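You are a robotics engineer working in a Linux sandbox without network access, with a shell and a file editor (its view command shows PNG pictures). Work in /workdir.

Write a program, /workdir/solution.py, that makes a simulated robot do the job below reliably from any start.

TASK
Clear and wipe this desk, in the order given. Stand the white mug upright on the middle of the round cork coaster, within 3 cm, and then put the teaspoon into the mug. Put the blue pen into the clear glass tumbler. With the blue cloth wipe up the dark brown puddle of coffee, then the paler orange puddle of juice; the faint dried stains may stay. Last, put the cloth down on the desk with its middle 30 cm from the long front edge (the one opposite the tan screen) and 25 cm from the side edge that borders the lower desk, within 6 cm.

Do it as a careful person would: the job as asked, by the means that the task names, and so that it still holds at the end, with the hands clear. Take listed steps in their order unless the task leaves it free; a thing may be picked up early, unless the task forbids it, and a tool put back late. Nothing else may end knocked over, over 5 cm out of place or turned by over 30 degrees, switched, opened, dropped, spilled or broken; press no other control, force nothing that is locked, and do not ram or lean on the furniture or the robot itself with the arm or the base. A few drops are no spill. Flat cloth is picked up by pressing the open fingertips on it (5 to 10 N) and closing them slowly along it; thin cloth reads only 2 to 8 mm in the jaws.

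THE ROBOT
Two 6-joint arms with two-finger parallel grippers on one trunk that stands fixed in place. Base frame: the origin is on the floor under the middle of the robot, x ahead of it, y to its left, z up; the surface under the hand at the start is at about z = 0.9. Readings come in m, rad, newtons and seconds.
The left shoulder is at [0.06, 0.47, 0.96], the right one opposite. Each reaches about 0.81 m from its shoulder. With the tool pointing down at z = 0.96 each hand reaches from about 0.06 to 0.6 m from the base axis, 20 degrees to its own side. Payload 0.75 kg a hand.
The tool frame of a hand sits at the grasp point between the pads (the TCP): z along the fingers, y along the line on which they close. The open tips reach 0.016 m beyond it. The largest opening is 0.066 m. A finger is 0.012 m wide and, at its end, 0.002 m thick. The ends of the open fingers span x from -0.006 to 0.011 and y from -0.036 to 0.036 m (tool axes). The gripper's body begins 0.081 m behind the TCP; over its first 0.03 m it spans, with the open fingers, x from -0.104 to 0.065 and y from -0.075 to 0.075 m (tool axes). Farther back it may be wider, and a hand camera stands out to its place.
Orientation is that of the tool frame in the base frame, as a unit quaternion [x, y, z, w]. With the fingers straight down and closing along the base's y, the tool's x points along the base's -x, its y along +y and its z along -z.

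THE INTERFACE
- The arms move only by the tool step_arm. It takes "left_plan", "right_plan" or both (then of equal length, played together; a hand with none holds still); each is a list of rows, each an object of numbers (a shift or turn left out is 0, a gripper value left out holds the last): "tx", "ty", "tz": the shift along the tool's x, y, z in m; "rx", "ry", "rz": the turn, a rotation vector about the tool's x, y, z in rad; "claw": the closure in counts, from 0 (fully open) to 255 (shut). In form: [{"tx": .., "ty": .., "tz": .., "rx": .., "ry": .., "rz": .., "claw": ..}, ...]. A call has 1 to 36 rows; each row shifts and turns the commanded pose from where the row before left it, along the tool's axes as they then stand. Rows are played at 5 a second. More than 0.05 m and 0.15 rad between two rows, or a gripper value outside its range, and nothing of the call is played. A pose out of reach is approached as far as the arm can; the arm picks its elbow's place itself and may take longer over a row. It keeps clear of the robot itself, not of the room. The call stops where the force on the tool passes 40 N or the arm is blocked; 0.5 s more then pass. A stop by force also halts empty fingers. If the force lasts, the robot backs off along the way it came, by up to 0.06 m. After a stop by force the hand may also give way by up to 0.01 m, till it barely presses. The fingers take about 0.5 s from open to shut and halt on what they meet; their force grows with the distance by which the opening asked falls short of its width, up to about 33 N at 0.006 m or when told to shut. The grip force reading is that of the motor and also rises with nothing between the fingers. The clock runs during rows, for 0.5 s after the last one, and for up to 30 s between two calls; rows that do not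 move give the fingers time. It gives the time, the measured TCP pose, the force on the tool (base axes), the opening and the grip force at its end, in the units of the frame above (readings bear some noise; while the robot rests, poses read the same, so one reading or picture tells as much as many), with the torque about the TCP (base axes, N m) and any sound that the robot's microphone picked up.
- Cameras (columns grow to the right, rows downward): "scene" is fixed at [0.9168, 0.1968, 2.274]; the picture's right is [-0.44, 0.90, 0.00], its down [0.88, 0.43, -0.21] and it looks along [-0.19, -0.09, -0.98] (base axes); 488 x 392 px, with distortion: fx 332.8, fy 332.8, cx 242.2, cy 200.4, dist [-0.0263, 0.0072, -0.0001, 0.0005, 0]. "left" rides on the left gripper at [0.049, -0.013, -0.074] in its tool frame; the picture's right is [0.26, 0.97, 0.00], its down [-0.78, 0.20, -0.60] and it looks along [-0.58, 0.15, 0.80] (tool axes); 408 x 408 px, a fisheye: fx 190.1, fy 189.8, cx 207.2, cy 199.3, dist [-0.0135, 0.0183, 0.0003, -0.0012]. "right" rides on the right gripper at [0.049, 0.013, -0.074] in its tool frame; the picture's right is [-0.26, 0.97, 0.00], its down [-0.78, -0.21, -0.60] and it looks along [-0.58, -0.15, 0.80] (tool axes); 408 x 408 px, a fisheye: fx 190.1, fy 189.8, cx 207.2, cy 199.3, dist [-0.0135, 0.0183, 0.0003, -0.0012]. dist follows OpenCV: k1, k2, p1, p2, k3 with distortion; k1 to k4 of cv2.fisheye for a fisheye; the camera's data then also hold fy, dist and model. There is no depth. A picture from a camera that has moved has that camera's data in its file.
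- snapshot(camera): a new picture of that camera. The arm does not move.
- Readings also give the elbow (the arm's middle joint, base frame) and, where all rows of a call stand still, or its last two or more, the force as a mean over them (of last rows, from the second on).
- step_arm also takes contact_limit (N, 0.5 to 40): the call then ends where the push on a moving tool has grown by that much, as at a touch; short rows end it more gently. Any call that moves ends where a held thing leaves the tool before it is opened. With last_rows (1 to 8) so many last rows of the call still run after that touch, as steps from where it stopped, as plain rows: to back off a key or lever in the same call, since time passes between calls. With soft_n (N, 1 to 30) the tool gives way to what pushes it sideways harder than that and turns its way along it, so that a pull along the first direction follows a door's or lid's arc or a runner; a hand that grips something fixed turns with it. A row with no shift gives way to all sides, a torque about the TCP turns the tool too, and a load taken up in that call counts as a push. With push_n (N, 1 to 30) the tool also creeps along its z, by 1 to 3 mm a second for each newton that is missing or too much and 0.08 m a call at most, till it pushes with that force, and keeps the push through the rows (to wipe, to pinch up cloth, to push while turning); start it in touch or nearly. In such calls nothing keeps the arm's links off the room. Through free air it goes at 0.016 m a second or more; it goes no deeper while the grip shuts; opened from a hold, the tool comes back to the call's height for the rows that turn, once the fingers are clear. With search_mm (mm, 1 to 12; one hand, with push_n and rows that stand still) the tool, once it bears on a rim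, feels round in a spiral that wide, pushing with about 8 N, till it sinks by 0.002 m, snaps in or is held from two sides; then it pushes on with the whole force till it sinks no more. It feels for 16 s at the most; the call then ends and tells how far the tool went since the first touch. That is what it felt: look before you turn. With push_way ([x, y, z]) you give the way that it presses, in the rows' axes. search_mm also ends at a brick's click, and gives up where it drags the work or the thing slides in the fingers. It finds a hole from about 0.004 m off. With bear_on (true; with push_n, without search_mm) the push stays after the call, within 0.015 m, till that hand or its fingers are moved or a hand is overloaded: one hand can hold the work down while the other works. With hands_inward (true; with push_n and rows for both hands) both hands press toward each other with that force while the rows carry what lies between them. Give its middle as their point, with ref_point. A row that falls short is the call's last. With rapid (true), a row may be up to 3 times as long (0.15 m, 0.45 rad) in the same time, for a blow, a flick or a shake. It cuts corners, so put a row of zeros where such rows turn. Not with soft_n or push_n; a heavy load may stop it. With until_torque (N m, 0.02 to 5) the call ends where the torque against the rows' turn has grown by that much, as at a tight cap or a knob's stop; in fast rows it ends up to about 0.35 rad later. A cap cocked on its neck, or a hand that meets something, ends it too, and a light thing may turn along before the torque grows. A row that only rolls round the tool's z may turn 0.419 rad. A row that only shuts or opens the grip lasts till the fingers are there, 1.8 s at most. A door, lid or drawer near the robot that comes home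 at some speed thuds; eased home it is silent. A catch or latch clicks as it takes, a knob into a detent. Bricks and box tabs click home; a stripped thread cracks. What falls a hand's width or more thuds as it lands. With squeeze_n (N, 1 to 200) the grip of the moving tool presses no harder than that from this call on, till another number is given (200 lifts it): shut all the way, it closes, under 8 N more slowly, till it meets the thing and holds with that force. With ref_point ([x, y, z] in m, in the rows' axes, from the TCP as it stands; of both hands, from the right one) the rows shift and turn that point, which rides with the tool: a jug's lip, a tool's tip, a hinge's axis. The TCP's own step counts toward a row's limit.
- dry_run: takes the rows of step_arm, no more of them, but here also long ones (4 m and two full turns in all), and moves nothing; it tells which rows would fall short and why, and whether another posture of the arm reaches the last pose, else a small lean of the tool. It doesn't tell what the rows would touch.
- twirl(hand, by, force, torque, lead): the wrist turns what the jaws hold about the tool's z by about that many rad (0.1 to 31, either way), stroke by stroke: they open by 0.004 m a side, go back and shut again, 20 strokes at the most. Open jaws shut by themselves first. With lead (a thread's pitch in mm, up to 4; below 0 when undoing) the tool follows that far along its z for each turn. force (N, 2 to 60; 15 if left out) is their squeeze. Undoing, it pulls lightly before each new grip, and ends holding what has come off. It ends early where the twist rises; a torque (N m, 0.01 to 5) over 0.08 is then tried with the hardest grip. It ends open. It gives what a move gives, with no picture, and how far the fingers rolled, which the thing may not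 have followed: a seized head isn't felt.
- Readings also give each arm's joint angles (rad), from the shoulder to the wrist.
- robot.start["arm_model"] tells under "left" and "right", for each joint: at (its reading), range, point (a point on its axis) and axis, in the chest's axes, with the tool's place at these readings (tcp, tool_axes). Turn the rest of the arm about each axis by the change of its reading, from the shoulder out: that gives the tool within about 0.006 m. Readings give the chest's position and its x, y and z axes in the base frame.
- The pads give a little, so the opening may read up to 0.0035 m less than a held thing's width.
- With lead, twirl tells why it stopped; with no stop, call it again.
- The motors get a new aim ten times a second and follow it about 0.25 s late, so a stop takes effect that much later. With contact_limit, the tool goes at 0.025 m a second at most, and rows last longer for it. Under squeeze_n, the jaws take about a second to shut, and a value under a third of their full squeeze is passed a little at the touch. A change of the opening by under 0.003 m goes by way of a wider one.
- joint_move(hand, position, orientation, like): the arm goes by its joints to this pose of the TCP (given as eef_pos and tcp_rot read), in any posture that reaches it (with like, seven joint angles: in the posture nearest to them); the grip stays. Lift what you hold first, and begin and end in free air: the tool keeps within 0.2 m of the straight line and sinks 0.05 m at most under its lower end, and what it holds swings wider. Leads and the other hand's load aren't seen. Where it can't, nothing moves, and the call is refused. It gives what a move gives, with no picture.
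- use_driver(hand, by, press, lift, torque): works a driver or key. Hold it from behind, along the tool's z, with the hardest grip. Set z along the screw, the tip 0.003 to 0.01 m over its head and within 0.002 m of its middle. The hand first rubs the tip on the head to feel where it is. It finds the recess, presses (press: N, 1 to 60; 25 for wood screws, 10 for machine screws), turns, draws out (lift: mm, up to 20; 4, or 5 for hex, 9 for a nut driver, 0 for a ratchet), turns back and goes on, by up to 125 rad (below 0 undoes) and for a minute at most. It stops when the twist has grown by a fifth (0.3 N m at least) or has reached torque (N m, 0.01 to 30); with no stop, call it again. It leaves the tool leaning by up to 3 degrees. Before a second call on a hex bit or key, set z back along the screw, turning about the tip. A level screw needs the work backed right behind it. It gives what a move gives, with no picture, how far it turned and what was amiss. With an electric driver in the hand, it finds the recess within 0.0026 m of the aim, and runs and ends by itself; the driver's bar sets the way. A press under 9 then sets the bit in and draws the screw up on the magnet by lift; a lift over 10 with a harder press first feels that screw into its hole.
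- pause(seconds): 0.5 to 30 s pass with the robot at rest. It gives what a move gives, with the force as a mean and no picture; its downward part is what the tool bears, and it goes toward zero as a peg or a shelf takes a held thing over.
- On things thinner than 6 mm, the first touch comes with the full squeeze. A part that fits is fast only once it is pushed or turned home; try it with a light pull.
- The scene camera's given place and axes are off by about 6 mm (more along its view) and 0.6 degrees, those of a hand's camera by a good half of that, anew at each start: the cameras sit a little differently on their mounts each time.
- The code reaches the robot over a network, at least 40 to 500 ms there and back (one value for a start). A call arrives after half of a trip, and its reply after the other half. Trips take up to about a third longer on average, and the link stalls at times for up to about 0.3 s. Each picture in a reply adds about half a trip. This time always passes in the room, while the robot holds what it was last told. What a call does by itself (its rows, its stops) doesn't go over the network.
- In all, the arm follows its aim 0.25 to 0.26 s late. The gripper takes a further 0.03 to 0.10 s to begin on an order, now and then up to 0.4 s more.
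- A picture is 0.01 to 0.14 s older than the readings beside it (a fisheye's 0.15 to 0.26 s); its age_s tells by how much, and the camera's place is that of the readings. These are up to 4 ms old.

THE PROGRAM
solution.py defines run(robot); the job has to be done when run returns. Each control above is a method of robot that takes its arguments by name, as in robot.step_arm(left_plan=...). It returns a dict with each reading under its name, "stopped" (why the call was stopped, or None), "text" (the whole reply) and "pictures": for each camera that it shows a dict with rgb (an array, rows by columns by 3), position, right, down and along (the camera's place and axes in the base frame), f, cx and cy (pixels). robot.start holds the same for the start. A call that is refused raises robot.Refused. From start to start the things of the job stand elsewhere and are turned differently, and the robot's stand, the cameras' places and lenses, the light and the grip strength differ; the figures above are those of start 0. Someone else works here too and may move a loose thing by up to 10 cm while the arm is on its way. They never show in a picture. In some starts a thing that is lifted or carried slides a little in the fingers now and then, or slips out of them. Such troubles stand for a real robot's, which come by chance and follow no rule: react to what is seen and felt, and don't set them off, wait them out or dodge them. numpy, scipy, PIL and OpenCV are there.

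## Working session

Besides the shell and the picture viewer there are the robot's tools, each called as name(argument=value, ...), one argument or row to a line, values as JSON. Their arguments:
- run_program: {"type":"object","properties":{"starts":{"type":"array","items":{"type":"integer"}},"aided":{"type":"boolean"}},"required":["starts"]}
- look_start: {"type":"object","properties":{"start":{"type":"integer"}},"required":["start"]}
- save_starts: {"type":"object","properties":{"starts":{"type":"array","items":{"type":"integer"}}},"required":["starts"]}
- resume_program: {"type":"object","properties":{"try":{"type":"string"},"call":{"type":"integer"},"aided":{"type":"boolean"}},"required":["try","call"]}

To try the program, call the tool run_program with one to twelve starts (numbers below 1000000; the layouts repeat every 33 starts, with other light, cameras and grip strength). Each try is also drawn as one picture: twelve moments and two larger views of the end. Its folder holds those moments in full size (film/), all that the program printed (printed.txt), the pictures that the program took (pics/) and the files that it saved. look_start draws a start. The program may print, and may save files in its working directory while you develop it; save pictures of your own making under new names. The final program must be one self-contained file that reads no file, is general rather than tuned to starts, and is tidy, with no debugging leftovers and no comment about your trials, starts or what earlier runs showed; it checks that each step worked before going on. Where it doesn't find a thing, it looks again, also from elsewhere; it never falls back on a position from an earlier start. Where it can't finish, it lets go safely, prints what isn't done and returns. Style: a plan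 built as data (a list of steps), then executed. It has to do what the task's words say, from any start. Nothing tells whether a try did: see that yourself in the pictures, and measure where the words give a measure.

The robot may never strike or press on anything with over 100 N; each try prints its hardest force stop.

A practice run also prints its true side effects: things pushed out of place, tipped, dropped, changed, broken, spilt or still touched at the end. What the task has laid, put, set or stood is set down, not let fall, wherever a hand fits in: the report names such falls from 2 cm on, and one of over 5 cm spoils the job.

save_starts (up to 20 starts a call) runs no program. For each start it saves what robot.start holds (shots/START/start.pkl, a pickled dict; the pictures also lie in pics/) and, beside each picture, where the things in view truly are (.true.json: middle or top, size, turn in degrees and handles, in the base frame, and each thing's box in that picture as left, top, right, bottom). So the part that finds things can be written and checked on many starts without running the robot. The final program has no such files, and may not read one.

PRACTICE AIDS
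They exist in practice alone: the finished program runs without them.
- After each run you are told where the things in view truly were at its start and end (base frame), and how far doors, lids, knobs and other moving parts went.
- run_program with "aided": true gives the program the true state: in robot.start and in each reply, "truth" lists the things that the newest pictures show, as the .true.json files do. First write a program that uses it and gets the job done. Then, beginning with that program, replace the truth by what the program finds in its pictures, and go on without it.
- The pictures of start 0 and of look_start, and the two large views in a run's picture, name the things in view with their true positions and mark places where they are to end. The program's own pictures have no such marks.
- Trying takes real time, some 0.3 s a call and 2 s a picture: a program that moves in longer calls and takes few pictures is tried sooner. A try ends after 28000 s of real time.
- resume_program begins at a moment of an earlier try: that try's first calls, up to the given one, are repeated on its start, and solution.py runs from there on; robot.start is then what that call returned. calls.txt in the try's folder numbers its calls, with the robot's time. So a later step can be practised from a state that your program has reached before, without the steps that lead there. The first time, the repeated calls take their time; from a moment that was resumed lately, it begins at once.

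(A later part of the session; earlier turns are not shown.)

```bash
cd /workdir && cat src/d_desk.py src/e_find.py
```

```text
# ---------------------------------------------------------------------------------------------
# Finding the desk
# ---------------------------------------------------------------------------------------------
@dataclass
class Desk:
    corner: np.ndarray
    along: np.ndarray
    corner_seen: bool = False

    @property
    def inward(self):
        return -leftward(self.along)

    def place(self, from_side, from_front):
        return self.corner + np.multiply.outer(from_side, self.along) + \
            np.multiply.outer(from_front, self.inward)

    def measure(self, xy):
        """Distances from the side edge and from the front edge."""
        return (xy - self.corner) @ self.along, (xy - self.corner) @ self.inward

    def inset(self, xy):
        """Distance from the border of the part of the desk that is worked on."""
        side, front = self.measure(xy)
        return np.minimum(np.minimum(side, 1.02 - side), np.minimum(front, 0.58 - front))


def is_bare(tone):
    return (tone[..., 0] > -0.3) & (np.hypot(tone[..., 1], tone[..., 2]) < 0.07)


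def edge_offsets(view, points, normal, reach):
    """How far along the normal the desk's top begins at these points, and how clearly."""
    steps = np.arange(-reach, reach + 1e-6, 0.001)
    tone, seen = view.at(at_height(points[:, None] + steps[:, None] * normal, DESK_Z))
    rise = np.gradient(cv2.GaussianBlur(np.exp(tone[..., 0]), (9, 1), 2), axis=1)
    return steps[rise.argmax(1)], rise.max(1) * seen.all(1)


def find_desk(view):
    """The front edge is the long border beside the cloth; the side edge closes it on the right."""
    grid = Grid((-0.5, -1.4), (1.5, 1.6), 0.008)
    tone, seen = view.top(grid)
    bare = is_bare(tone) & seen
    blue = blur(seen & (tone[..., 1] < -0.7), 4) * (blur(bare, 12) > 0.15)
    anchor, strength = grid.peak(blue)
    if strength < 0.2:
        return None
    on, off = grid.xy[bare] - anchor, grid.xy[seen & ~bare] - anchor
    angles, scores, depths = np.radians(np.arange(0, 360, 2.0)), [], []
    for angle in angles:
        inside, outside = (np.histogram(-p @ heading(angle), 50, (0, 0.5),
                                        weights=np.exp(-(p ** 2).sum(1) / 0.4))[0] for p in (on, off))
        step = (inside - outside)[:-3] - (inside - outside)[3:]
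        scores.append(step.max())
        depths.append(0.01 * (step.argmax() + 2))
    best = int(np.argmax(np.array(scores) + np.roll(scores, -len(angles) // 4)))
    if scores[best] < 50:
        return None
    desk = Desk(anchor - heading(angles[best]) * depths[best], leftward(heading(angles[best])))
    spots = np.arange(-0.3, 1.0, 0.01)
    for reach in (0.03, 0.012):
        offset, weight = edge_offsets(view, desk.place(spots, 0.0), desk.inward, reach)
        weight, line = np.minimum(weight, 0.03) * (weight > 0.015), np.zeros(2)
        for slack in (0.03, 0.008, 0.004, 0.002):
            fit = weight / (1 + ((offset - np.polyval(line, spots)) / slack) ** 2)
            line = np.polyfit(spots, offset, 1, w=fit + 1e-9)
        desk = Desk(desk.place(0.0, line[1]), unit(desk.along + line[0] * desk.inward))
    spots, depths = np.arange(-0.55, 0.2, 0.004), np.arange(0.01, 0.13, 0.004)
    tone, seen = view.at(at_height(desk.place(spots[:, None], depths[None, :]), DESK_Z))
    on, off = (is_bare(tone) & seen).mean(1), (~is_bare(tone) & seen).mean(1)
    ends = np.cumsum(off - on)
    end = int(np.argmax(ends))
    if min(off[max(end - 3, 0):end + 1].max(), on[end:end + 5].max()) < 0.45:
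        return Desk(desk.place(-0.14, 0.0), desk.along)
    desk = Desk(desk.place(spots[end], 0.0), desk.along, True)
    offset, weight = edge_offsets(view, desk.place(0.0, depths), desk.along, 0.012)
    if (weight > 0.015).sum() > 5:
        desk.corner = desk.place(np.median(offset[weight > 0.015]), 0.0)
    return desk


# ---------------------------------------------------------------------------------------------
# Finding the things
# ---------------------------------------------------------------------------------------------
@dataclass
class Thing:
    """`angle` points to a mug's handle, a spoon's bowl or a pen's tip, or along a cloth."""
    xy: np.ndarray
    angle: float = 0.0
    score: float = 0.0
    outline: np.ndarray = field(default_factory=lambda: np.zeros((0, 2)))
    area: float = 0.0
    filled: bool = False

    def ends(self):
        half = heading(self.angle) * STICK_LENGTH / 2
        return self.xy - half, self.xy + half


def ramp(value, zero, one):
    return np.clip((value - zero) / (one - zero), 0, 1)


def climb(score, start, steps, rounds=4):
    """Pattern search for the nearest maximum of a score."""
    here, steps = np.array(start, float), np.diag(steps).astype(float)
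    best = score(here)
    for _ in range(rounds):
        for _ in range(12):
            tries = np.vstack([here + steps, here - steps])
            values = [score(t) for t in tries]
            if max(values) <= best:
                break
            here, best = tries[int(np.argmax(values))], max(values)
        steps /= 2
    return here, best


def spread(image, kernel):
    """Weighted mean of an image under a kernel, at every cell."""
    return cv2.filter2D(image.astype(np.float32), -1, (kernel / kernel.sum()).astype(np.float32),
                        borderType=cv2.BORDER_CONSTANT)


def ring(grid, inner, outer):
    reach = int(outer / grid.cell) + 1
    radius = np.hypot(*np.mgrid[-reach:reach + 1, -reach:reach + 1]) * grid.cell
    return ramp(radius, inner - grid.cell, inner) * ramp(radius, outer + grid.cell, outer)


def cup_points(thing, radius=MUG_RADIUS, handle=False):
    rim = thing.xy + radius * circle(16)
    if handle:
        rim = thing.xy + np.array([[r, s] for r in (0.035, 0.078) for s in (-0.008, 0.008)]) @ \
            np.array([heading(thing.angle), leftward(heading(thing.angle))])
    return np.vstack([at_height(rim, DESK_Z + 0.015 * handle), at_height(rim, DESK_Z + MUG_HEIGHT)])


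class Survey:
    """Looks for things in one picture, over the desk or only near a given spot. What has been
    found is blotted out, so that it is not taken for something else."""

    def __init__(self, view, desk, near=None, reach=0.2):
        self.view, self.desk = view, desk
        if near is None:
            corners = desk.place(np.array([-0.06, -0.06, 1.05, 1.05]),
                                 np.array([-0.06, 0.6, -0.06, 0.6]))
            self.grid = Grid(corners.min(0), corners.max(0), 0.0025)
        else:
            self.grid = Grid.around(near, reach, 0.002)
        self.inset = desk.inset(self.grid.xy)
        self.tone, self.seen = view.top(self.grid)
        self.taken = np.zeros(view.seen.shape, np.uint8)
        self.on_desk = morph(desk.inset(view.on_plane()) > 0.002, cv2.MORPH_ERODE, 2)

    def cells(self, metres):
        return metres / self.grid.cell

    def blot(self, points, margin=0.006):
        points = np.asarray(points, float)
        mask = np.zeros_like(self.taken)
        hull = cv2.convexHull(self.view.project(points).round().astype(np.int32))
        cv2.fillConvexPoly(mask, hull, 1)
        self.taken |= morph(mask, cv2.MORPH_DILATE, min(margin / self.view.grain(points.mean(0)), 12))

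    def blot_thing(self, name, thing):
        if name in ("mug", "tumbler"):
            self.blot(cup_points(thing), 0.005)
            if name == "mug":
                self.blot(cup_points(thing, handle=True), 0.005)
        elif name in ("pen", "spoon"):
            self.blot(at_height(thing.ends(), DESK_Z + 0.005), 0.011)
            if name == "spoon":
                bowl = thing.xy + 0.048 * heading(thing.angle)
                self.blot(at_height(bowl + 0.018 * circle(8), DESK_Z + 0.005))
        else:
            self.blot(at_height(thing.outline, DESK_Z + 0.003), 0.012 if name == "cloth" else 0.006)

    def free(self, z=DESK_Z):
        """Cells of that level which show and are not blotted out."""
        taken, seen = self.view.top(self.grid, z, self.taken)
        return seen & (taken < 0.5)

    def usable(self):
        """Pixels that show a part of the desk that is not blotted out."""
        return (self.on_desk & self.view.seen & (self.taken == 0)).astype(np.float32)

    def patches(self, mask):
        """The connected patches of a mask as things, the largest first."""
        found = []
        for contour in cv2.findContours(mask.astype(np.uint8), cv2.RETR_EXTERNAL,
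                                        cv2.CHAIN_APPROX_NONE)[0]:
            m = cv2.moments(contour)
            if m["m00"] > 0:
                centre = self.grid.low + np.array([m["m10"], m["m01"]]) / m["m00"] * self.grid.cell
                angle = 0.5 * np.arctan2(2 * m["mu11"], m["mu20"] - m["mu02"])
                found.append(Thing(centre, angle, 1.0, self.grid.low + contour[:, 0] * self.grid.cell,
                                   m["m00"] * self.grid.cell ** 2))
        return sorted(found, key=lambda thing: -thing.area)

    def detail(self):
        """The picture's fine marks: its tone less the tone of the surroundings."""
        spot = at_height(self.grid.xy.mean((0, 1)), DESK_Z)
        size = 2 * int(np.clip(0.022 / self.view.grain(spot), 3, 30)) + 1
        coded = np.clip(self.view.tone * (100, 200, 200) + 128, 0, 255).astype(np.uint8)
        wide = np.clip((cv2.medianBlur(coded, size) - 128.0) / (100, 200, 200),
                       (-0.35, -0.04, -0.04), (0.2, 0.04, 0.04))
        return (self.view.tone - wide).astype(np.float32)

    def cloth(self):
        blue = self.seen & (self.tone[..., 1] < -0.5) & (self.inset > -0.05)
        blue = morph(morph(blue, cv2.MORPH_CLOSE, self.cells(0.004)), cv2.MORPH_OPEN, self.cells(0.011))
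        found = self.patches(blue)
        return found[0] if found and found[0].area > 0.0015 else None

    def coaster(self):
        cork = ramp(self.view.tone[..., 1], 0.15, 0.35) * ramp(self.view.tone[..., 0], -0.65, -0.45)
        level = DESK_Z + COASTER_HEIGHT
        flat = self.view.top(self.grid, level, cork)[0] * self.free() * (self.inset > 0)
        xy, fill = self.grid.peak(spread(flat, ring(self.grid, 0.02, 0.048)))
        if fill < 0.33:
            return None
        spokes = circle(48)[:, None] * np.array([-0.004, -0.002, 0.002, 0.004])[:, None]

        def border(xy):
            points = at_height(xy + COASTER_RADIUS * circle(48)[:, None] + spokes, level - 0.002)
            values, seen = self.view.at(points, cork)
            return np.mean(seen.all(1) * np.maximum(values @ (0.5, 0.5, -0.5, -0.5), 0))

        starts = xy + np.vstack([[0, 0], 0.008 * circle(8), 0.016 * circle(12)])
        xy, score = climb(border, max(starts, key=border), (0.004, 0.004))
        return Thing(xy, 0.0, score, xy + COASTER_RADIUS * circle(32)) if score > 0.2 else None

    def puddles(self):
        """The coffee and the juice; either may be None."""
        wet = self.free() & (self.tone[..., 1] > 0.42) & (self.inset > 0.004)
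        found = {"coffee": None, "juice": None}
        for patch in self.patches(morph(wet, cv2.MORPH_CLOSE, self.cells(0.006))):
            inside = wet & (self.grid.distance(patch.xy) < 0.02)
            if patch.area > 4e-4 and inside.any():
                name = "coffee" if np.median(self.tone[inside, 0]) < -0.7 else "juice"
                found[name] = found[name] or patch
        return found

    def mug(self):
        view, level = self.view, DESK_Z + MUG_HEIGHT
        light, warmth = view.tone[..., 0], view.tone[..., 1]
        china = ramp(warmth, -0.02, -0.08) * ramp(warmth, -0.5, -0.35)
        white = (china * ramp(light, -0.65, -0.4)).astype(np.float32)
        free = self.free(level) & (self.inset > -0.03)
        rim = spread(view.top(self.grid, level, white)[0] * free, ring(self.grid, 0.033, 0.038))
        hollow = np.maximum(china, ramp(light, -0.4, -0.8) * ramp(np.abs(warmth + 0.1), 0.4, 0.3))
        inside = spread(view.top(self.grid, level, hollow)[0] * free, ring(self.grid, 0, 0.03))
        rough = rim * inside * (self.inset > 0)
        xy, fill = self.grid.peak(rough)
        if fill < 0.08:
            return None
        step = max(0.0045, 1.6 * view.grain(at_height(xy, level)))
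        radii = MUG_RADIUS - MUG_WALL / 2 + np.array([-step, 0, step])
        spokes = circle(48)[:, None] * radii[:, None]

        def ridge(xy):
            tone, seen = view.at(at_height(xy + spokes, level))
            inner = np.clip(tone[:, 1, 0] - tone[:, 0, 0], -0.1, 0.2)
            outer = np.clip(tone[:, 1, 0] - tone[:, 2, 0] + tone[:, 2, 1] - tone[:, 1, 1], -0.1, 0.2)
            pale = ramp(tone[:, 1, 0], -0.6, -0.3) * ramp(np.abs(tone[:, 1, 1] + 0.15), 0.25, 0.15)
            return np.mean(seen.all(1) * pale * (inner + outer + 2 * np.minimum(inner, outer))) / 0.8

        starts = self.grid.xy[::2, ::2][(rough > 0.7 * fill)[::2, ::2]]
        xy, score = climb(ridge, max([xy, *starts], key=ridge), (0.002, 0.002), 3)
        if score < 0.1:
            return None
        return Thing(xy, self.handle(xy, white), score)

    def handle(self, xy, white):
        """The direction in which a mug's handle stands out from its body."""
        body = np.zeros_like(self.taken)
        hull = cv2.convexHull(self.view.project(cup_points(Thing(xy), 0.043)).round().astype(np.int32))
        glazed = ramp(np.abs(self.view.tone[..., 1] + 0.12), 0.14, 0.1) * ramp(self.view.tone[..., 0], 0.4, 0.25)
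        beside = morph(white * glazed > 0.4, cv2.MORPH_OPEN, 1) * self.on_desk * (1 - cv2.fillConvexPoly(body, hull, 1))
        angles = np.arange(72) * np.pi / 36
        loop = ((0.05, 0.078), (0.06, 0.077), (0.068, 0.07), (0.073, 0.058), (0.07, 0.042))
        points = np.stack([at_height(xy + r * circle(72), DESK_Z + z) for r, z in loop], 1)
        values, seen = self.view.at(points, beside)
        total = (values * seen).mean(1)
        total = total + 0.5 * (np.roll(total, 1) + np.roll(total, -1))
        return float(wrap(angles[np.argmax(total - 0.5 * np.minimum(np.roll(total, 5), np.roll(total, -5)))]))

    def tumbler(self):
        view, level = self.view, DESK_Z + GLASS_HEIGHT
        marks = ramp(-self.detail()[..., 0], 0.02, 0.12).astype(np.float32)
        usable = self.usable()

        def ring_score(z, radius):
            dark, use = (view.top(self.grid, z, image)[0] for image in (marks * usable, usable))
            means = [spread(dark, k) / (spread(use, k) + 0.12) for k in
                     (ring(self.grid, r - 0.0008, r + 0.0008) for r in radius + np.array([-0.008, 0, 0.008]))]
            return means[1] - 0.5 * (means[0] + means[2])

        rough = ring_score(level, GLASS_RADIUS - 0.001) + 0.5 * ring_score(DESK_Z + 0.012, 0.027)
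        xy, score = self.grid.peak(rough * (self.inset > 0.01))
        if score < 0.25:
            return None
        soft = blur(marks * usable, 0.7)
        rim = (GLASS_RADIUS - 0.001) * circle(64)
        xy, _ = climb(lambda xy: view.at(at_height(xy + rim, level), soft)[0].mean(), xy, (0.001, 0.001), 2)
        return Thing(xy, 0.0, score)

    def stick(self, parts, least):
        """The best match of a long thing, given as (image, weight, points along and across it)."""
        level, usable = DESK_Z + 0.005, self.usable()
        parts = [((image * usable).astype(np.float32), weight, points) for image, weight, points in parts]
        maps = [blur(self.view.top(self.grid, level, image)[0], self.cells(0.0015)) for image, _, _ in parts]

        def turned(points, angle):
            return points @ np.array([heading(angle), leftward(heading(angle))])

        def match(state):
            return sum(weight * self.view.at(at_height(state[:2] + turned(points, state[2]), level),
                                             image)[0].mean() for image, weight, points in parts)

        marked = (blur(maps[0], self.cells(0.008)) * (self.inset > 0))[::2, ::2]
        centres = self.grid.xy[::2, ::2].reshape(-1, 2)[np.argsort(marked, axis=None)[-700:]]
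        peaks = []
        for angle in np.radians(np.arange(0, 360, 5)):
            total = sum(weight * sample(flat, self.grid.index(centres[:, None] + turned(points, angle))).mean(1)
                        for flat, (_, weight, points) in zip(maps, parts))
            peaks.append((total.max(), *centres[total.argmax()], angle))
        fits = [climb(match, peak[1:], (0.003, 0.003, 0.04), 3) for peak in sorted(peaks)[-4:]]
        state, score = max(fits, key=lambda fit: fit[1])
        return Thing(state[:2], float(wrap(state[2])), score) if score > least else None

    def pen(self):
        light, warmth = self.view.tone[..., 0], self.view.tone[..., 1]
        blue, dark = ramp(warmth, -0.15, -0.6), ramp(light, -0.2, -0.8)
        return self.stick([(blue, 0.6, strip(-0.066, 0.018, 0.002)), (dark, 0.5, strip(-0.066, 0.06, 0.002)),
                           (blue, -0.15, strip(0.03, 0.06, 0.002)),
                           (np.maximum(blue, dark), -0.8, np.vstack([
                               strip(-0.06, 0.06, 0.015), strip(-0.086, -0.078, 0.002),
                               strip(0.074, 0.082, 0.002)]))], 0.25)

    def spoon(self):
        light, warmth, _ = np.moveaxis(self.detail(), -1, 0)
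        steel = ramp(np.hypot(light / 0.3, np.minimum(warmth, 0) / 0.12), 0.15, 1.0) * \
            ramp(np.abs(warmth), 0.45, 0.25)
        bowl = np.vstack([circle(12) * (0.017, 0.01), circle(6) * (0.008, 0.005)]) + (0.048, 0)
        around = np.vstack([strip(-0.07, 0.014, 0.014), strip(-0.086, -0.078, 0.002),
                            (circle(16) * (0.031, 0.023) + (0.048, 0))[np.r_[0:7, 10:16]]])
        return self.stick([(steel, 0.6, strip(-0.067, 0.026, 0.0015)), (steel, 0.4, bowl),
                           (steel, -1.0, around)], 0.3)


def strip(start, end, half_width):
    return np.array([[s, w] for s in np.arange(start, end + 1e-6, 0.004) for w in (-half_width, half_width)])


def find_things(view, desk, near=None, reach=0.2,
                names=("cloth", "coaster", "puddles", "mug", "pen", "spoon", "tumbler")):
    survey, things = Survey(view, desk, near, reach), {}
    for name in names:
        found = getattr(survey, name)()
        for key, thing in (found if name == "puddles" else {name: found}).items():
            if thing is not None:
                things[key] = thing
                survey.blot_thing(key, thing)
    return things
```

```bash
cd /workdir && cat src/f_arm.py src/g_calib.py src/h_room.py
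```

```text
# ---------------------------------------------------------------------------------------------
# Moving an arm
# ---------------------------------------------------------------------------------------------
class Setback(Exception):
    """A step did not work out; the desk has to be looked at again."""


def friction_lag(q, rising):
    """How far each joint's reading stays from its command after moving up or down its scale."""
    load = 4.4 * np.sin(q[1] + UPPER_ARM_KINK) + 4.2 * np.sin(q[1] + q[2])
    when_rising = np.array([0.0, -0.004, -0.005, -0.003, 0.0, -0.003])
    when_falling = np.array([0.003, 0.0047 * load, 0.007, 0.003, 0.007, 0.004])
    return np.where(rising, when_rising, when_falling)


class Arm:
    """One arm. Poses and joint angles given to it are true ones: it takes off the calibrated
    joint offsets and leads each joint by what friction will hold back."""

    def __init__(self, robot, side):
        self.robot, self.side = robot, side
        self.offsets = np.zeros(6)
        self.take(robot.start)
        self.command = forward(side, self.reading)
        self.mount = self.command.inverse() @ View(robot.start["pictures"][side]).pose
        self.rising = np.ones(6, bool)
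        self.trim = np.zeros((2, 6))
        self.lead = np.zeros(6)
        self.in_step = False
        self.aim = self.q

    def take(self, reply):
        self.reading = np.delete(np.array(reply[f"{self.side}_joint angles"], float), 2)
        self.gap = reply[f"{self.side}_finger_gap"]
        self.force = np.array(reply.get(f"{self.side}_mean force") or reply[f"{self.side}_contact_force"])

    @property
    def q(self):
        return self.reading + self.offsets

    @property
    def pose(self):
        return forward(self.side, self.q)

    def send(self, rows, **options):
        for first in range(0, len(rows), 36):
            reply = self.robot.step_arm(**{f"{self.side}_plan": rows[first:first + 36]}, **options)
            self.take(reply)
            if reply["stopped"] or "out of reach" in reply["text"]:
                self.command, self.aim = forward(self.side, self.reading), self.q
                self.lead, self.in_step = np.zeros(6), False
                raise Setback(f"the {self.side} arm stopped: {reply['stopped'] or 'out of reach'}")

    def fall_in_step(self):
        """Give the controller an absolute pose, so that its command is known again."""
        pose = forward(self.side, self.reading)
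        self.take(self.robot.joint_move(hand=self.side, position=pose.p.tolist(),
                                        orientation=Rotation.from_matrix(pose.R).as_quat().tolist(),
                                        like=np.insert(self.reading, 2, 0.0).tolist()))
        self.command, self.lead, self.aim, self.in_step = pose, np.zeros(6), self.q, True

    def rows_to(self, target):
        """Rows that take the command to this pose."""
        step = self.command.inverse() @ target
        turn = turn_of(step.R)
        count = int(max(norm(step.p) / 0.049, norm(turn) / 0.148)) + 1
        self.command = target
        return [dict(zip(("tx", "ty", "tz", "rx", "ry", "rz"), map(float, (
            *rotation(turn * i / count).T @ step.p / count, *turn / count)))) for i in range(count)]

    def follow(self, path, speed=0.2, gap=None, free=True, rest=0):
        """Move along joint waypoints. `free` says that the tool touches nothing at the end."""
        path = np.vstack([self.q if free else self.aim, path])
        poses = [forward(self.side, q) for q in path]
        effort = np.cumsum([0] + [max(norm(b.p - a.p), 0.33 * norm(turn_of(a.R.T @ b.R))) + 1e-9
                                  for a, b in zip(poses, poses[1:])])
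        count = int(np.ceil(effort[-1] / (speed * 0.2)))
        pace = np.minimum(np.minimum(np.arange(count + 2), np.arange(count + 2)[::-1]) + 1, 3.0) \
            if count > 2 else np.ones(count)
        marks = np.cumsum(pace) / pace.sum() * effort[-1]
        rows, turning_point, asked = [], path[0].copy(), np.zeros(6, bool)
        for q in np.stack([np.interp(marks, effort, column) for column in path.T], 1):
            moved = np.abs(q - turning_point) > 0.003
            self.rising = np.where(moved, q > turning_point, self.rising)
            turning_point, asked = np.where(moved, q, turning_point), asked | moved
            lag = friction_lag(q, self.rising) + np.where(self.rising, *self.trim)
            self.lead = np.where(asked, -lag, self.lead)
            order = np.clip(q - self.offsets + self.lead, JOINT_MIN - 0.01, JOINT_MAX)
            rows += self.rows_to(forward(self.side, order))
        if gap is not None:
            rows[0]["claw"] = claw_for(gap)
        self.aim = path[-1]
        self.send(rows + [{"tx": 0.0}] * rest)
        if free:
            for row, direction in zip(self.trim, (self.rising, ~self.rising)):
                row += 0.7 * np.clip(self.q - self.aim, -0.015, 0.015) * (asked & direction)
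            self.trim = np.clip(self.trim, -0.03, 0.03)

    def line(self, start, end):
        """Joint waypoints of a straight move; None where it leaves the reach."""
        turn = turn_of(end.R @ start.R.T)
        count = int(max(norm(end.p - start.p) / 0.01, norm(turn) / 0.05)) + 1
        path = [joints_for(self.side, start.moved((end.p - start.p) * s, turn * s))
                for s in np.arange(1, count + 1) / count]
        return None if any(q is None or not within_limits(q) for q in path) else np.array(path)

    def glide(self, end, speed=0.1, gap=None, free=True, rest=0):
        """Move in a straight line."""
        path = self.line(self.pose if free else forward(self.side, self.aim), end)
        if path is None:
            raise Setback(f"the {self.side} arm cannot reach that far")
        self.follow(path, speed, gap, free, rest)

    def settle(self, target, tolerance=0.002, tries=3):
        for _ in range(tries):
            if norm(self.pose.p - target.p) > tolerance:
                self.glide(target, 0.05)

    def touch(self, pose, way=-UP, most=0.02):
        """Go to a pose and on along the way, till the tool no longer follows. Tells whether
        it has met something."""
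        self.glide(pose, 0.03, free=False)
        for beyond in np.arange(0.004, most + 1e-6, 0.004):
            before = self.pose.p
            self.glide(pose.moved(beyond * way), 0.03, free=False)
            if (self.pose.p - before) @ way < 0.0015 and (pose.p - self.pose.p) @ way + beyond > 0.003:
                return True
        return False

    def grip(self, gap, steps=1, rest=2, **options):
        """Open or shut the jaws to this gap, in so many rows."""
        claws = np.linspace(claw_for(self.gap), claw_for(gap), steps + 1)[1:]
        self.send([{"claw": int(round(c))} for c in claws] + [{"tx": 0.0}] * rest, **options)


def claw_for(gap):
    return int(np.clip(round(255 * (1 - gap / FULL_GAP)), 0, 255))


def within_limits(q, margin=0.0):
    return bool(np.all(q >= JOINT_MIN + margin * np.array([1, 1, 0.2, 1, 1, 1])) and
                np.all(q <= JOINT_MAX - margin * np.array([1, 0.2, 1, 1, 0.5, 1])))


# ---------------------------------------------------------------------------------------------
# Calibration: joint offsets, hand camera mounts and the scene camera's pose, fitted together so
# that the hand cameras and the scene camera agree on the outlines that they see on the desk
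# ---------------------------------------------------------------------------------------------
SCENE_DOUBT = [0.006, 0.006, 0.01] + [0.008] * 3
ARM_DOUBT = [0.015, 0.02, 0.02, 0.04, 0.035, 0.05] + [0.0035] * 3 + [0.005] * 3
POSE_DOUBT = np.array([0.001] * 3 + [0.003] * 3)


def slopes(function, x):
    """A function's value and its numerical Jacobian."""
    value = function(x)
    return value, np.stack([(function(x + 1e-5 * e) - value) / 1e-5 for e in np.eye(len(x))], 1)


def landmarks(desk, things):
    """Points on outlines: their place, outward normal, kind (index of `marks`) and doubt."""
    groups = []
    sides, fronts = np.arange(0.02, 1.0, 0.02), np.arange(0.02, 0.3, 0.02)
    groups.append((desk.place(sides, 0.0), -desk.inward, DESK_Z, 0, 0.007))
    groups.append((desk.place(0.0, fronts), -desk.along, DESK_Z, 0, 0.007))
    if "coaster" in things:
        groups.append((things["coaster"].xy + COASTER_RADIUS * circle(24), circle(24), DESK_Z + 0.004, 1, 0.004))
    for name in {"coffee", "juice"} & set(things):
        outline = things[name].outline
        groups.append((outline[(outline @ circle(16).T).argmax(0)], circle(16), DESK_Z, 1, 0.006))
    if "pen" in things:
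        along = heading(things["pen"].angle)
        for across in (leftward(along), -leftward(along)):
            spots = things["pen"].xy + np.linspace(-0.05, 0.045, 6)[:, None] * along + 0.005 * across
            groups.append((spots, across, DESK_Z + 0.005, 2, 0.005))
    return tuple(map(np.concatenate, zip(*[
        (at_height(xy, z), at_height(np.broadcast_to(normal, xy.shape), 0),
         np.full(len(xy), kind), np.full(len(xy), doubt)) for xy, normal, z, kind, doubt in groups])))


def marks(view):
    """Images that are high on the bare desk, on cork or puddles, and on the pen."""
    light, warmth, _ = np.moveaxis(view.tone, -1, 0)
    return np.dstack([ramp(light, -0.7, -0.1) * ramp(np.abs(warmth), 0.2, 0.05), ramp(warmth, 0.15, 0.4),
                      ramp(light, -0.2, -0.7) * ramp(warmth, 0.1, -0.1)]).astype(np.float32)


def match_outlines(view, image, points, normals, kinds, reach):
    """Where the view shows each outline point, searched along its normal, and which were found."""
    steps = np.linspace(-reach, reach, 25)
    values, seen = view.at(points[:, None] + steps[:, None] * normals[:, None], image)
    values = values[np.arange(len(kinds)), :, kinds]
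    fall = -np.gradient(cv2.GaussianBlur(values, (9, 1), 1.5), axis=1)
    peak, index = fall.argmax(1)[:, None], np.arange(25)
    weights = np.maximum(fall - 0.5 * fall.max(1, keepdims=True), 0) * (np.abs(index - peak) < 6)
    drop = np.where(index <= peak, values, 0).max(1) - np.where(index >= peak, values, 1).min(1)
    found = seen.all(1) & (drop > 0.4) & (peak[:, 0] % 24 > 0)
    return view.project(points + (weights @ steps / (weights.sum(1) + 1e-9))[:, None] * normals), found


def meet_plane(pose, rays, heights):
    rays = rays @ pose.R.T
    return pose.p + rays * ((heights - pose.p[2]) / np.minimum(rays[:, 2], -1e-3))[:, None]


class Calibration:
    def __init__(self, arms, scene_pose):
        self.arms, self.given_scene = arms, scene_pose
        self.given_mount = {side: arm.mount for side, arm in arms.items()}
        self.slot = {side: slice(6 + 12 * i, 18 + 12 * i) for i, side in enumerate(arms)}
        self.doubt = np.array(SCENE_DOUBT + ARM_DOUBT * len(arms))
        self.x = np.zeros(len(self.doubt))
        self.sightings, self.tips, self.done = [], {}, set()

    def scene_pose(self, x=None):
        x = self.x if x is None else x
        return self.given_scene.moved(x[:3], x[3:6])

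    def mount(self, side, x):
        return self.given_mount[side].moved(x[self.slot[side]][6:9], x[self.slot[side]][9:])

    def camera_pose(self, side, reading, x):
        return forward(side, reading + x[self.slot[side]][:6]) @ self.mount(side, x)

    def sight(self, side, reading, view, outlines, search):
        """Match one hand picture with the outlines, first turning it to its best fit."""
        points, normals, kinds, doubt = outlines
        view.pose = start = self.camera_pose(side, reading, self.x)
        image = marks(view)
        soft, rows = blur(image, 2.5), np.arange(len(kinds))

        def agreement(turn):
            view.pose = start.moved(0.0, turn)
            values, seen = view.at(np.stack([points - 0.012 * normals, points + 0.012 * normals]), soft)
            return ((values[0] - values[1])[rows, kinds] * seen.all(0)) @ np.array([0.6, 1, 0])[kinds] - \
                0.5 * (turn @ turn) / 0.07 ** 2

        tilts = np.radians(np.arange(-search, search + 1, 2))
        x = np.r_[np.zeros(3), max((np.array([a, b, c]) for a in tilts for b in tilts
                                    for c in tilts[1::3] if search), key=agreement, default=np.zeros(3))]
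        prior = np.diag(1 / np.array([0.012] * 3 + [0.07] * 3) ** 2)
        for reach in (0.025, 0.015, 0.008, 0.007):
            view.pose = start.moved(x[:3], x[3:])
            uv, found = match_outlines(view, image, points, normals, kinds, reach)
            rays, P, N = view.own_rays(uv[found]), points[found], normals[found]
            grain = 0.001 / (np.linalg.norm(view.project(P + 0.001 * N) - view.project(P), axis=1) + 1e-3)
            sigma = doubt[found] * np.hypot(1, grain / 0.003)
            for _ in range(3):
                miss, J = slopes(lambda x: ((meet_plane(start.moved(x[:3], x[3:]), rays, P[:, 2]) - P) * N).sum(1), x)
                weight = 1 / (sigma * (1 + (miss / (reach / 3 + grain)) ** 2)) ** 2
                x = x - np.linalg.solve(J.T * weight @ J + prior, J.T * weight @ miss + prior @ x)
        keep = np.abs(miss) < 0.003 + grain
        if keep.sum() >= 20:
            scene = self.scene_pose()
            self.sightings.append((side, reading, rays[keep], (P[keep] - scene.p) @ scene.R,
                                   P[keep, 2], N[keep], sigma[keep]))

    def sight_fingers(self, side, views, gap):
        """Find the open fingertips, which stay dark while the room behind them changes."""
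        image = np.max([np.clip(view.tone[..., 0], -1.0, -0.2) for view in views], 0).astype(np.float32)
        lens, camera, self.tips[side] = views[0].lens, self.mount(side, self.x).inverse(), []
        for part, sign in zip(finger_parts(gap), (1, -1)):
            tip = np.array([0.004, sign * (gap / 2 + 0.001), 0.008])
            uv = lens(camera.apply(tip))
            u, v = uv.round().astype(int)
            shape = np.ones((244, 244), np.float32)
            corners = (lens(camera.apply(with_edges(part))) - (u, v) + 30.5) * 4 - 0.5
            cv2.fillConvexPoly(shape, cv2.convexHull(corners.round().astype(np.int32)), 0)
            fit = cv2.matchTemplate(image[v - 52:v + 53, u - 52:u + 53],
                                    cv2.resize(shape, (61, 61), interpolation=cv2.INTER_AREA), cv2.TM_CCOEFF_NORMED)
            _, best, _, at = cv2.minMaxLoc(cv2.resize(fit, None, fx=5, fy=5, interpolation=cv2.INTER_CUBIC))
            if best > 0.85:
                self.tips[side].append((tip, uv + (np.array(at) - 112) / 5, lens))

    def solve(self):
        """Fit all sightings; gives their median miss in metres."""
        for _ in range(4):
            H, g, misses = np.diag(1 / self.doubt ** 2), self.x / self.doubt ** 2, [np.zeros(1)]
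            for side, reading, rays, scene_rays, z, normals, sigma in self.sightings:
                def gaps(y):
                    camera = self.camera_pose(side, reading, y[6:]).moved(y[:3], y[3:6])
                    apart = meet_plane(camera, rays, z) - meet_plane(self.scene_pose(y[6:]), scene_rays, z)
                    return (apart * normals).sum(1)

                miss, J = slopes(gaps, np.r_[np.zeros(6), self.x])
                slack, J = J[:, :6] * POSE_DOUBT, J[:, 6:]
                W = np.linalg.inv(np.diag(sigma ** 2 + miss ** 2) + slack @ slack.T)
                H, g = H + J.T @ W @ J, g + J.T @ W @ miss
                misses.append(np.abs(miss))
            for side, tips in self.tips.items():
                for tip, uv, lens in tips:
                    miss, J = slopes(lambda x: (lens(self.mount(side, x).inverse().apply(tip)) - uv) / 1.5, self.x)
                    H, g = H + J.T @ J, g + J.T @ miss
            self.x = self.x - np.linalg.solve(H, g)
        for side, arm in self.arms.items():
            arm.aim = arm.aim + self.x[self.slot[side]][:6] - arm.offsets
            arm.offsets, arm.mount = self.x[self.slot[side]][:6], self.mount(side, self.x)
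        return float(np.median(np.concatenate(misses)))


# ---------------------------------------------------------------------------------------------
# Keeping clear of the room
# ---------------------------------------------------------------------------------------------
BODY_POINTS = np.array([[x, y, z] for x, half_width, depths in (
    (-0.104, 0.025, (-0.09, -0.125)), (-0.065, 0.025, (-0.095, -0.13)), (-0.03, 0.072, (-0.078, -0.11)),
    (0.03, 0.072, (-0.078, -0.11)), (0.062, 0.022, (-0.068, -0.088)))
    for y in np.linspace(-half_width, half_width, 5) for z in depths])
LOOSE_HEIGHT = 0.15


def finger_points(gap):
    tip, root = np.split(FINGER_TIP, 2)
    shape = np.vstack([tip + share * (root - tip) for share in (0, 0.3, 0.65, 1)]) + (0, gap / 2, 0)
    return np.vstack([shape, shape * (1, -1, 1)])


class Room:
    """The desk's top, its two screens, and upright posts that stand for the things on it."""

    def __init__(self, desk, things, without=()):
        self.desk, posts = desk, [(9.0, 9.0, 0.0, 0.0)]
        for name, thing in things.items():
            if name in without:
                continue
            if name in ("mug", "tumbler"):
                posts.append((*thing.xy, MUG_RADIUS, MUG_HEIGHT))
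                if thing.filled:
                    posts.append((*thing.xy, 0.06, LOOSE_HEIGHT))
            if name == "mug":
                posts.append((*(thing.xy + 0.06 * heading(thing.angle)), 0.018, 0.085))
            elif name in ("pen", "spoon"):
                posts += [(*xy, 0.008, 0.012) for xy in np.linspace(*thing.ends(), 8)]
            elif name == "cloth":
                posts += [(*(xy + 0.02 * unit(thing.xy - xy)), 0.02, 0.03) for xy in thing.outline[::12]]
        self.posts = np.array(posts)

    def gaps(self, points):
        """How far points are from the screens and posts."""
        z = points[:, 2] - DESK_Z
        beside = np.linalg.norm(points[:, None, :2] - self.posts[:, :2], axis=-1) - self.posts[:, 2]
        above = z[:, None] - self.posts[:, 3]
        posts = np.where(np.minimum(beside, above) > 0, np.hypot(beside, above), np.maximum(beside, above))
        side, front = self.desk.measure(points[:, :2])
        divider = np.linalg.norm(np.maximum([np.abs(side + 0.03) - 0.035, 0.42 - front, z - 0.18], 0), axis=0)
        return np.min([posts.min(1), divider, 0.75 - front, np.hypot(np.maximum(0.97 - side, 0),
                                                                    np.maximum(z - 0.3, 0))], 0)

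    def clearance(self, side, q, gap, load=None, touching=False):
        """The least distance of an arm from the room. `load` holds points in tool axes;
        with `touching`, the fingers and the load may come down to the desk's top."""
        elbow, wrist, tool = chain(side, q)
        links = np.vstack([np.linspace(elbow, wrist, 7), tool.apply([(0, 0, -0.16)])])
        low = finger_points(gap) if load is None else np.vstack([finger_points(gap), load])
        points = np.vstack([links, tool.apply(BODY_POINTS), tool.apply(low)])
        heights = points[:, 2] - DESK_Z
        if touching:
            heights[-len(low):] = 1.0
        distances = np.minimum(self.gaps(points), heights)
        return float(min(distances[:len(links)].min() - 0.04, distances[len(links):].min()))

    def route(self, side, start, end, gap, load=None, margin=0.035):
        """Joint waypoints from one posture to another, arched as high as it takes."""
        shares = np.linspace(0, 1, 25)
        ends = [self.clearance(side, q, gap, load) for q in (start, end)]
        wanted = np.minimum(margin, np.minimum(ends[0] + 0.1 * shares, ends[1] + 0.1 * shares[::-1]) - 0.003)
        best, best_slack = None, -np.inf
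        for arch in (0.0, 0.08, 0.16, 0.3, 0.45, 0.6):
            path = start + shares[:, None] * (end - start)
            path[:, 1] -= arch * np.sin(np.pi * shares).clip(0) ** 0.6
            slack = min(self.clearance(side, q, gap, load) - least for q, least in zip(path, wanted))
            if slack >= 0:
                return path
            if slack > best_slack:
                best, best_slack = path, slack
        if best_slack < -0.5 * margin:
            raise Setback(f"no free way for the {side} arm")
        return best
```

```bash
cd /workdir && cat src/i_grips.py src/j_cell.py
```

```text
# ---------------------------------------------------------------------------------------------
# Choosing grips
# ---------------------------------------------------------------------------------------------
MUG_GAP, STICK_GAP = 0.04, 0.04
RIM_DEPTH = 0.026
GRIP_FROM_END = 0.024
CUP_FLOOR = 0.008
EASY = 2.2
STICK_TILTS = tuple(np.radians([-12, 0, 12, 25, 38, 48]))
FINGER_ENDS = finger_points(0.01)
MUG_LOAD = np.vstack([at_height(MUG_RADIUS * circle(8), z) for z in (0, MUG_HEIGHT)] + [[0.078, 0, 0.04]])
STICK_LOAD = np.linspace((-STICK_LENGTH / 2, 0, 0), (STICK_LENGTH / 2, 0, 0), 6)


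@dataclass
class Grip:
    """A way to take a thing: the tool's pose, the thing's pose in the tool, and the tool's
    poses on the way to where it lets go."""
    side: str
    grasp: Pose
    held: Pose
    gap: float
    cost: float
    delivery: tuple = ()


def strain(room, side, poses, gap, load=None):
    """How awkward these tool poses are for an arm; infinite where one cannot be taken."""
    postures = []
    for pose in poses:
        q = joints_for(side, pose)
        if q is None or not within_limits(q, 0.05) or (postures and np.abs(q - postures[-1]).max() > 1.2):
            return np.inf
        postures.append(q)
    clear = min(room.clearance(side, q, gap, load, touching=True) for q in postures)
    q = np.array(postures)
    awkward = 1.5 * ramp(q[:, 2], 0.9, 0.31) ** 2 + ramp(q[:, 4], 0.6, 0.08) ** 2 + \
        0.5 * ramp(q[:, 4], 1.95, 2.17) + 0.25 * np.abs(q[:, 3]) + 0.04 * np.abs(q[:, 5])
    return np.inf if clear < 0.008 else awkward.max() + 2 * ramp(clear, 0.03, 0.008) ** 2


def backed_off(pose, back=0.03, up=0.04):
    return pose.moved(up * UP - back * pose.R[:, 2])


def cheapest(grips, deliver):
    """The grip that costs least together with its delivery, or None."""
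    best = None
    for grip in sorted((grip for grip in grips if np.isfinite(grip.cost)), key=lambda grip: grip.cost):
        if best and grip.cost >= best.cost:
            break
        cost, delivery = deliver(grip)
        if grip.cost + cost < (best.cost if best else np.inf):
            best = replace(grip, cost=grip.cost + cost, delivery=delivery)
    return best


def upright(thing, z=DESK_Z):
    return Pose(at_height(thing.xy, z), about_z(thing.angle))


def mug_grips(room, side, mug):
    """Pinches of the rim, with one finger inside, away from the handle."""
    for spot, way, tilt, roll in product(np.radians(np.arange(60, 301, 15)), (1, -1),
                                         np.radians([0, 15, 28, 40, 50]), (0, np.pi)):
        R = tool_axes(spot + way * np.pi / 2, tilt, roll)
        pinch = at_height((MUG_RADIUS - MUG_WALL / 2) * heading(spot), MUG_HEIGHT - RIM_DEPTH / 2)
        on_mug = Pose(pinch - R @ (0.004, 0, TIP - RIM_DEPTH / 2 / np.cos(tilt / 1.5)), R)
        grasp = upright(mug) @ on_mug
        cost = 0.5 * tilt + 0.1 * roll + 0.6 * ramp(abs(wrap(spot)), 1.9, 1.0)
        yield Grip(side, grasp, on_mug.inverse(), MUG_GAP,
                   cost + strain(room, side, (backed_off(grasp), grasp), MUG_GAP))


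def stand_at(room, grip, xy, z):
    """The cost and the tool's poses for standing the gripped mug there."""
    options, now = [], bearing((grip.grasp @ grip.held).R[:, 0])
    for turn in np.radians(np.arange(-75, 76, 15)):
        mug = Thing(xy - 0.005 * heading(now + turn), now + turn)
        down = upright(mug, z) @ grip.held.inverse()
        poses = (down.moved(0.025 * UP), down)
        options.append((0.2 * abs(turn) + strain(room, grip.side, (backed_off(down), *poses), MUG_GAP,
                                                 grip.held.apply(MUG_LOAD)), poses))
    return min(options, key=lambda option: option[0])


def stick_grip(room, side, stick, reverse, from_end, tilt, roll, skew=0.0, lean=0.0):
    """A grip of a lying stick, so far from its trailing end. Jaws set askew turn it as they shut."""
    ahead, behind = stick.angle + np.pi * reverse, STICK_LENGTH / 2 - from_end
    R = about_z(ahead + skew) @ about_x(lean) @ tool_axes(0, tilt, roll)
    spot = at_height(stick.xy - behind * heading(ahead), DESK_Z + 0.005)
    grasp = Pose(spot - R @ (0.004, 0, TIP - 0.005), R)
    grasp = grasp.moved((DESK_Z - grasp.apply(FINGER_ENDS)[:, 2].min()) * UP)
    taken = Pose(spot + at_height(behind * heading(ahead + skew), 0), about_z(ahead + skew))
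    gap = STICK_GAP + (FULL_GAP - STICK_GAP) * ramp(abs(skew), 0.1, 0.7)
    cost = 0.3 * abs(tilt) + 3 * skew ** 2 + 20 * lean ** 2 + ramp(from_end, 0.02, 0.008)
    return Grip(side, grasp, grasp.inverse() @ taken, gap,
                cost + strain(room, side, (backed_off(grasp), grasp), gap))


def insert_into(room, grip, cup):
    """The cost and the tool's poses for standing the gripped stick in a cup: over it and in it."""
    options, toward = [], bearing(cup.xy - SHOULDER[grip.side][:2])
    for swing, lean, flip in product(np.radians(np.arange(-80, 81, 16)), np.radians([0, -10, 10, -19, 19]),
                                     (0, np.pi)):
        R = about_z(toward + swing) @ about_y(np.pi / 2 - lean) @ about_x(flip)
        way, middle = R[:, 0] / -R[2, 0], at_height(cup.xy, DESK_Z + 0.06)
        poses = tuple(Pose(middle + way * (middle[2] - z) - R[:, 0] * STICK_LENGTH / 2, R) @ grip.held.inverse()
                      for z in (DESK_Z + MUG_HEIGHT + 0.02, DESK_Z + CUP_FLOOR))
        options.append((8 * lean ** 2 + strain(room, grip.side, (*poses, backed_off(poses[1], 0.05, 0.02)),
                                               0.03), poses))
    return min(options, key=lambda option: option[0])


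def plan_mug(room, mug, coaster):
    return cheapest([grip for side in SHOULDER for grip in mug_grips(room, side, mug)],
                    lambda grip: stand_at(room, grip, coaster.xy, DESK_Z + COASTER_HEIGHT))


def plan_stick(room, stick, cup, either_way, spots):
    """The best grip for putting a stick into a cup, and whether it leads there at once. If not,
    it lays the stick down at one of the free spots, from which that is easy."""
    @cache
    def insertion(side, tilt, roll):
        return insert_into(room, stick_grip(room, side, stick, 0, GRIP_FROM_END, tilt, roll), cup)

    def complete(lying, side, reverse, tilt, roll, skew=0.0):
        grip = stick_grip(room, side, lying, reverse, GRIP_FROM_END, tilt, roll, skew)
        cost, delivery = insertion(side, tilt, roll) if np.isfinite(grip.cost) else (0, ())
        return replace(grip, cost=grip.cost + cost, delivery=delivery)

    def cost_of(grip):
        return grip.cost

    ways = (0, 1) if either_way else (0,)
    direct = min((complete(stick, *choice) for choice in product(
        SHOULDER, ways, STICK_TILTS, (0, np.pi), np.radians([0, -15, 15, -30, 30]))), key=cost_of)
    if direct.cost < EASY:
        return direct, True
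    holds = sorted(product(SHOULDER, STICK_TILTS, (0, np.pi)), key=lambda hold: insertion(*hold)[0])
    holds = [hold for side in SHOULDER for hold in [h for h in holds if h[0] == side][:3]
             if np.isfinite(insertion(*hold)[0])]
    layings = sorted(((min((complete(lying, side, 0, tilt, roll).cost for side, tilt, roll in holds),
                           default=np.inf) + 2 * norm(lying.xy - stick.xy), i) for i, lying in enumerate(spots)))

    def lay_down(grip):
        best = (np.inf, ())
        for onward, i in layings:
            if onward >= min(best[0], direct.cost - 0.5):
                break
            for turn in ways:
                down = Pose(at_height(spots[i].xy, DESK_Z + 0.005),
                            about_z(spots[i].angle + np.pi * turn)) @ grip.held.inverse()
                poses = (backed_off(down, 0.01, 0.03), down)
                best = min(best, (onward + 0.5 * strain(room, grip.side, poses, 0.03, grip.held.apply(STICK_LOAD)),
                                  poses), key=lambda option: option[0])
        return best

    rng, grips = np.random.default_rng(0), []
    for count in range(40000):
        side, roll = rng.choice(list(SHOULDER)), rng.choice((0, np.pi))
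        from_end, tilt, skew, lean = rng.uniform((0.01, -1, -1, -1), (0.13 if either_way else 0.085, 1, 1, 1))
        daring = min(count / 4000, 1)
        grip = stick_grip(room, side, stick, 0, from_end, 0.93 * tilt, roll, 0.78 * daring * skew,
                          0.3 * daring * lean)
        if np.isfinite(grip.cost):
            grips.append(replace(grip, cost=grip.cost + ramp(from_end, 0.12, 0.132)))
        if len(grips) >= 60:
            break
    relay = cheapest(sorted(grips, key=cost_of)[:12], lay_down)
    if relay and relay.cost < direct.cost + 1:
        return relay, False
    return (direct if np.isfinite(direct.cost) else None), True


def free_spots(desk, things, name):
    """Places where a stick may be laid down, well on the desk and away from the other things."""
    keep_off = [(thing.outline, 0.03) for thing in things.values() if len(thing.outline)]
    keep_off += [(things[cup].xy[None], 0.1) for cup in ("mug", "tumbler") if cup in things]
    keep_off += [(np.linspace(*things[other].ends(), 8), 0.05) for other in ("pen", "spoon")
                 if other in things and other != name]
    spots = [Thing(desk.place(side, front), angle) for side, front, angle in product(
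        np.arange(0.15, 0.9, 0.04), np.arange(0.04, 0.36, 0.04), np.radians(np.arange(0, 360, 20)))]
    return [spot for spot in spots if desk.inset(np.array(spot.ends())).min() > 0.025 and
            all(to_segment(points, *spot.ends()).min() > apart for points, apart in keep_off)]


# ---------------------------------------------------------------------------------------------
# The robot with what it knows of the desk
# ---------------------------------------------------------------------------------------------
FOLDED = np.array([0.0, -0.55, 1.5, 0.0, 2.0, 0.0])


class Cell:
    def __init__(self, robot):
        self.robot = robot
        self.arms = {side: Arm(robot, side) for side in SHOULDER}
        self.calibration = Calibration(self.arms, View(robot.start["pictures"]["scene"]).pose)
        self.desk, self.things, self.scene = None, {}, None

    def room(self, *without):
        return Room(self.desk, self.things, without)

    def scene_view(self, picture=None):
        view = View(picture or self.robot.snapshot(camera="scene")["pictures"]["scene"])
        view.pose = self.calibration.scene_pose()
        for arm in self.arms.values():
            hide_arm(view, arm.side, arm.q, arm.gap)
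        return view.balance(self.desk)

    def hand_view(self, arm, margin=5):
        view = View(self.robot.snapshot(camera=arm.side)["pictures"][arm.side])
        view.pose = arm.pose @ arm.mount
        hide_own_hand(view, arm.pose, arm.gap, margin)
        return view.balance(self.desk)

    def travel(self, arm, q, gap=None, load=None, without=(), speed=0.22):
        room = self.room(*without)
        arm.follow(room.route(arm.side, arm.q, q, max(arm.gap, gap or 0), load)[1:], speed, gap, rest=1)

    def parking(self, side):
        """The folded posture that hides the least of the work from the scene camera."""
        eye = self.calibration.scene_pose().p
        spots = self.desk.place(*np.meshgrid(np.arange(-0.05, 0.9, 0.05), np.arange(-0.03, 0.36, 0.05)))

        def hidden(q):
            elbow, wrist, tool = chain(side, q)
            parts = np.vstack([np.linspace(elbow, wrist, 4), tool.apply([(0, 0, -0.1), (0, 0, 0)])])
            shadows = eye[:2] + (parts - eye)[:, :2] * ((DESK_Z - eye[2]) / (parts[:, 2:] - eye[2]))
            apart = np.linalg.norm(spots.reshape(-1, 1, 2) - shadows, axis=-1).min(1)
            return ramp(apart, 0.2, 0.08).sum() + 0.5 * abs(q[0] - 0.4)

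        return min((np.r_[swing, FOLDED[1:]] for swing in np.arange(-1.0, 1.7, 0.2)), key=hidden)

    def park(self, *arms):
        for arm in arms or self.arms.values():
            q = self.parking(arm.side)
            if np.abs(arm.q - q).max() > 0.25:
                self.travel(arm, q)

    def map_scene(self):
        """Find the desk and the things in the last scene picture."""
        self.scene.pose = self.calibration.scene_pose()
        desk = find_desk(self.scene)
        if desk is not None and (desk.corner_seen or not (self.desk and self.desk.corner_seen)):
            self.desk = desk
        if self.desk is None:
            raise Setback("the desk is not in sight")
        self.things = find_things(self.scene.balance(self.desk), self.desk)

    def sighting_postures(self, arm, outlines, count=6):
        """Varied postures from which the hand's camera sees much of the outlines."""
        points, _, kinds, _ = outlines
        swing = MIRROR[arm.side] * bearing(points.mean(0) - SHOULDER[arm.side])
        room, options = self.room(), []
        for q in np.random.default_rng(0).uniform((swing - 0.9, -0.6, 0.7, -0.9, 0.8, -1.7),
                                                  (swing + 0.9, 0.6, 2.2, 0.9, 2.0, 1.7), (2500, 6)):
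            tool = forward(arm.side, q)
            if 1.08 < tool.p[2] < 1.24 and room.clearance(arm.side, q, FULL_GAP) > 0.07:
                rays = tool.inverse().apply(points) - arm.mount.p
                length = np.linalg.norm(rays, axis=1)
                shown = (rays @ unit((-0.1, 0, 1)) > 0.87 * length) * ramp(length, 0.75, 0.3)
                options.append((np.sqrt(np.bincount(kinds, shown, 3)) @ (1.5, 1, 0.5), q))
        good = [q for _, q in sorted(options, key=lambda option: -option[0])[:60]]
        chosen = good[:1]
        while 0 < len(chosen) < count:
            chosen.append(max(good, key=lambda q: min(norm((q - c) * (2, 2, 1, 1, 1.5, 0.5)) for c in chosen)))
        return chosen

    def calibrate(self, arm):
        outlines, shots = landmarks(self.desk, self.things), []
        postures = self.sighting_postures(arm, outlines)
        while postures:
            postures.sort(key=lambda q: np.abs(q - arm.q).sum())
            self.travel(arm, postures.pop(0), FULL_GAP)
            shots.append((arm.reading, self.hand_view(arm, 10)))
        self.calibration.sight_fingers(arm.side, [view for _, view in shots], arm.gap)
        for reading, view in shots:
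            self.calibration.sight(arm.side, reading, view, outlines, 8)
        miss = self.calibration.solve()
        self.map_scene()
        return miss
```

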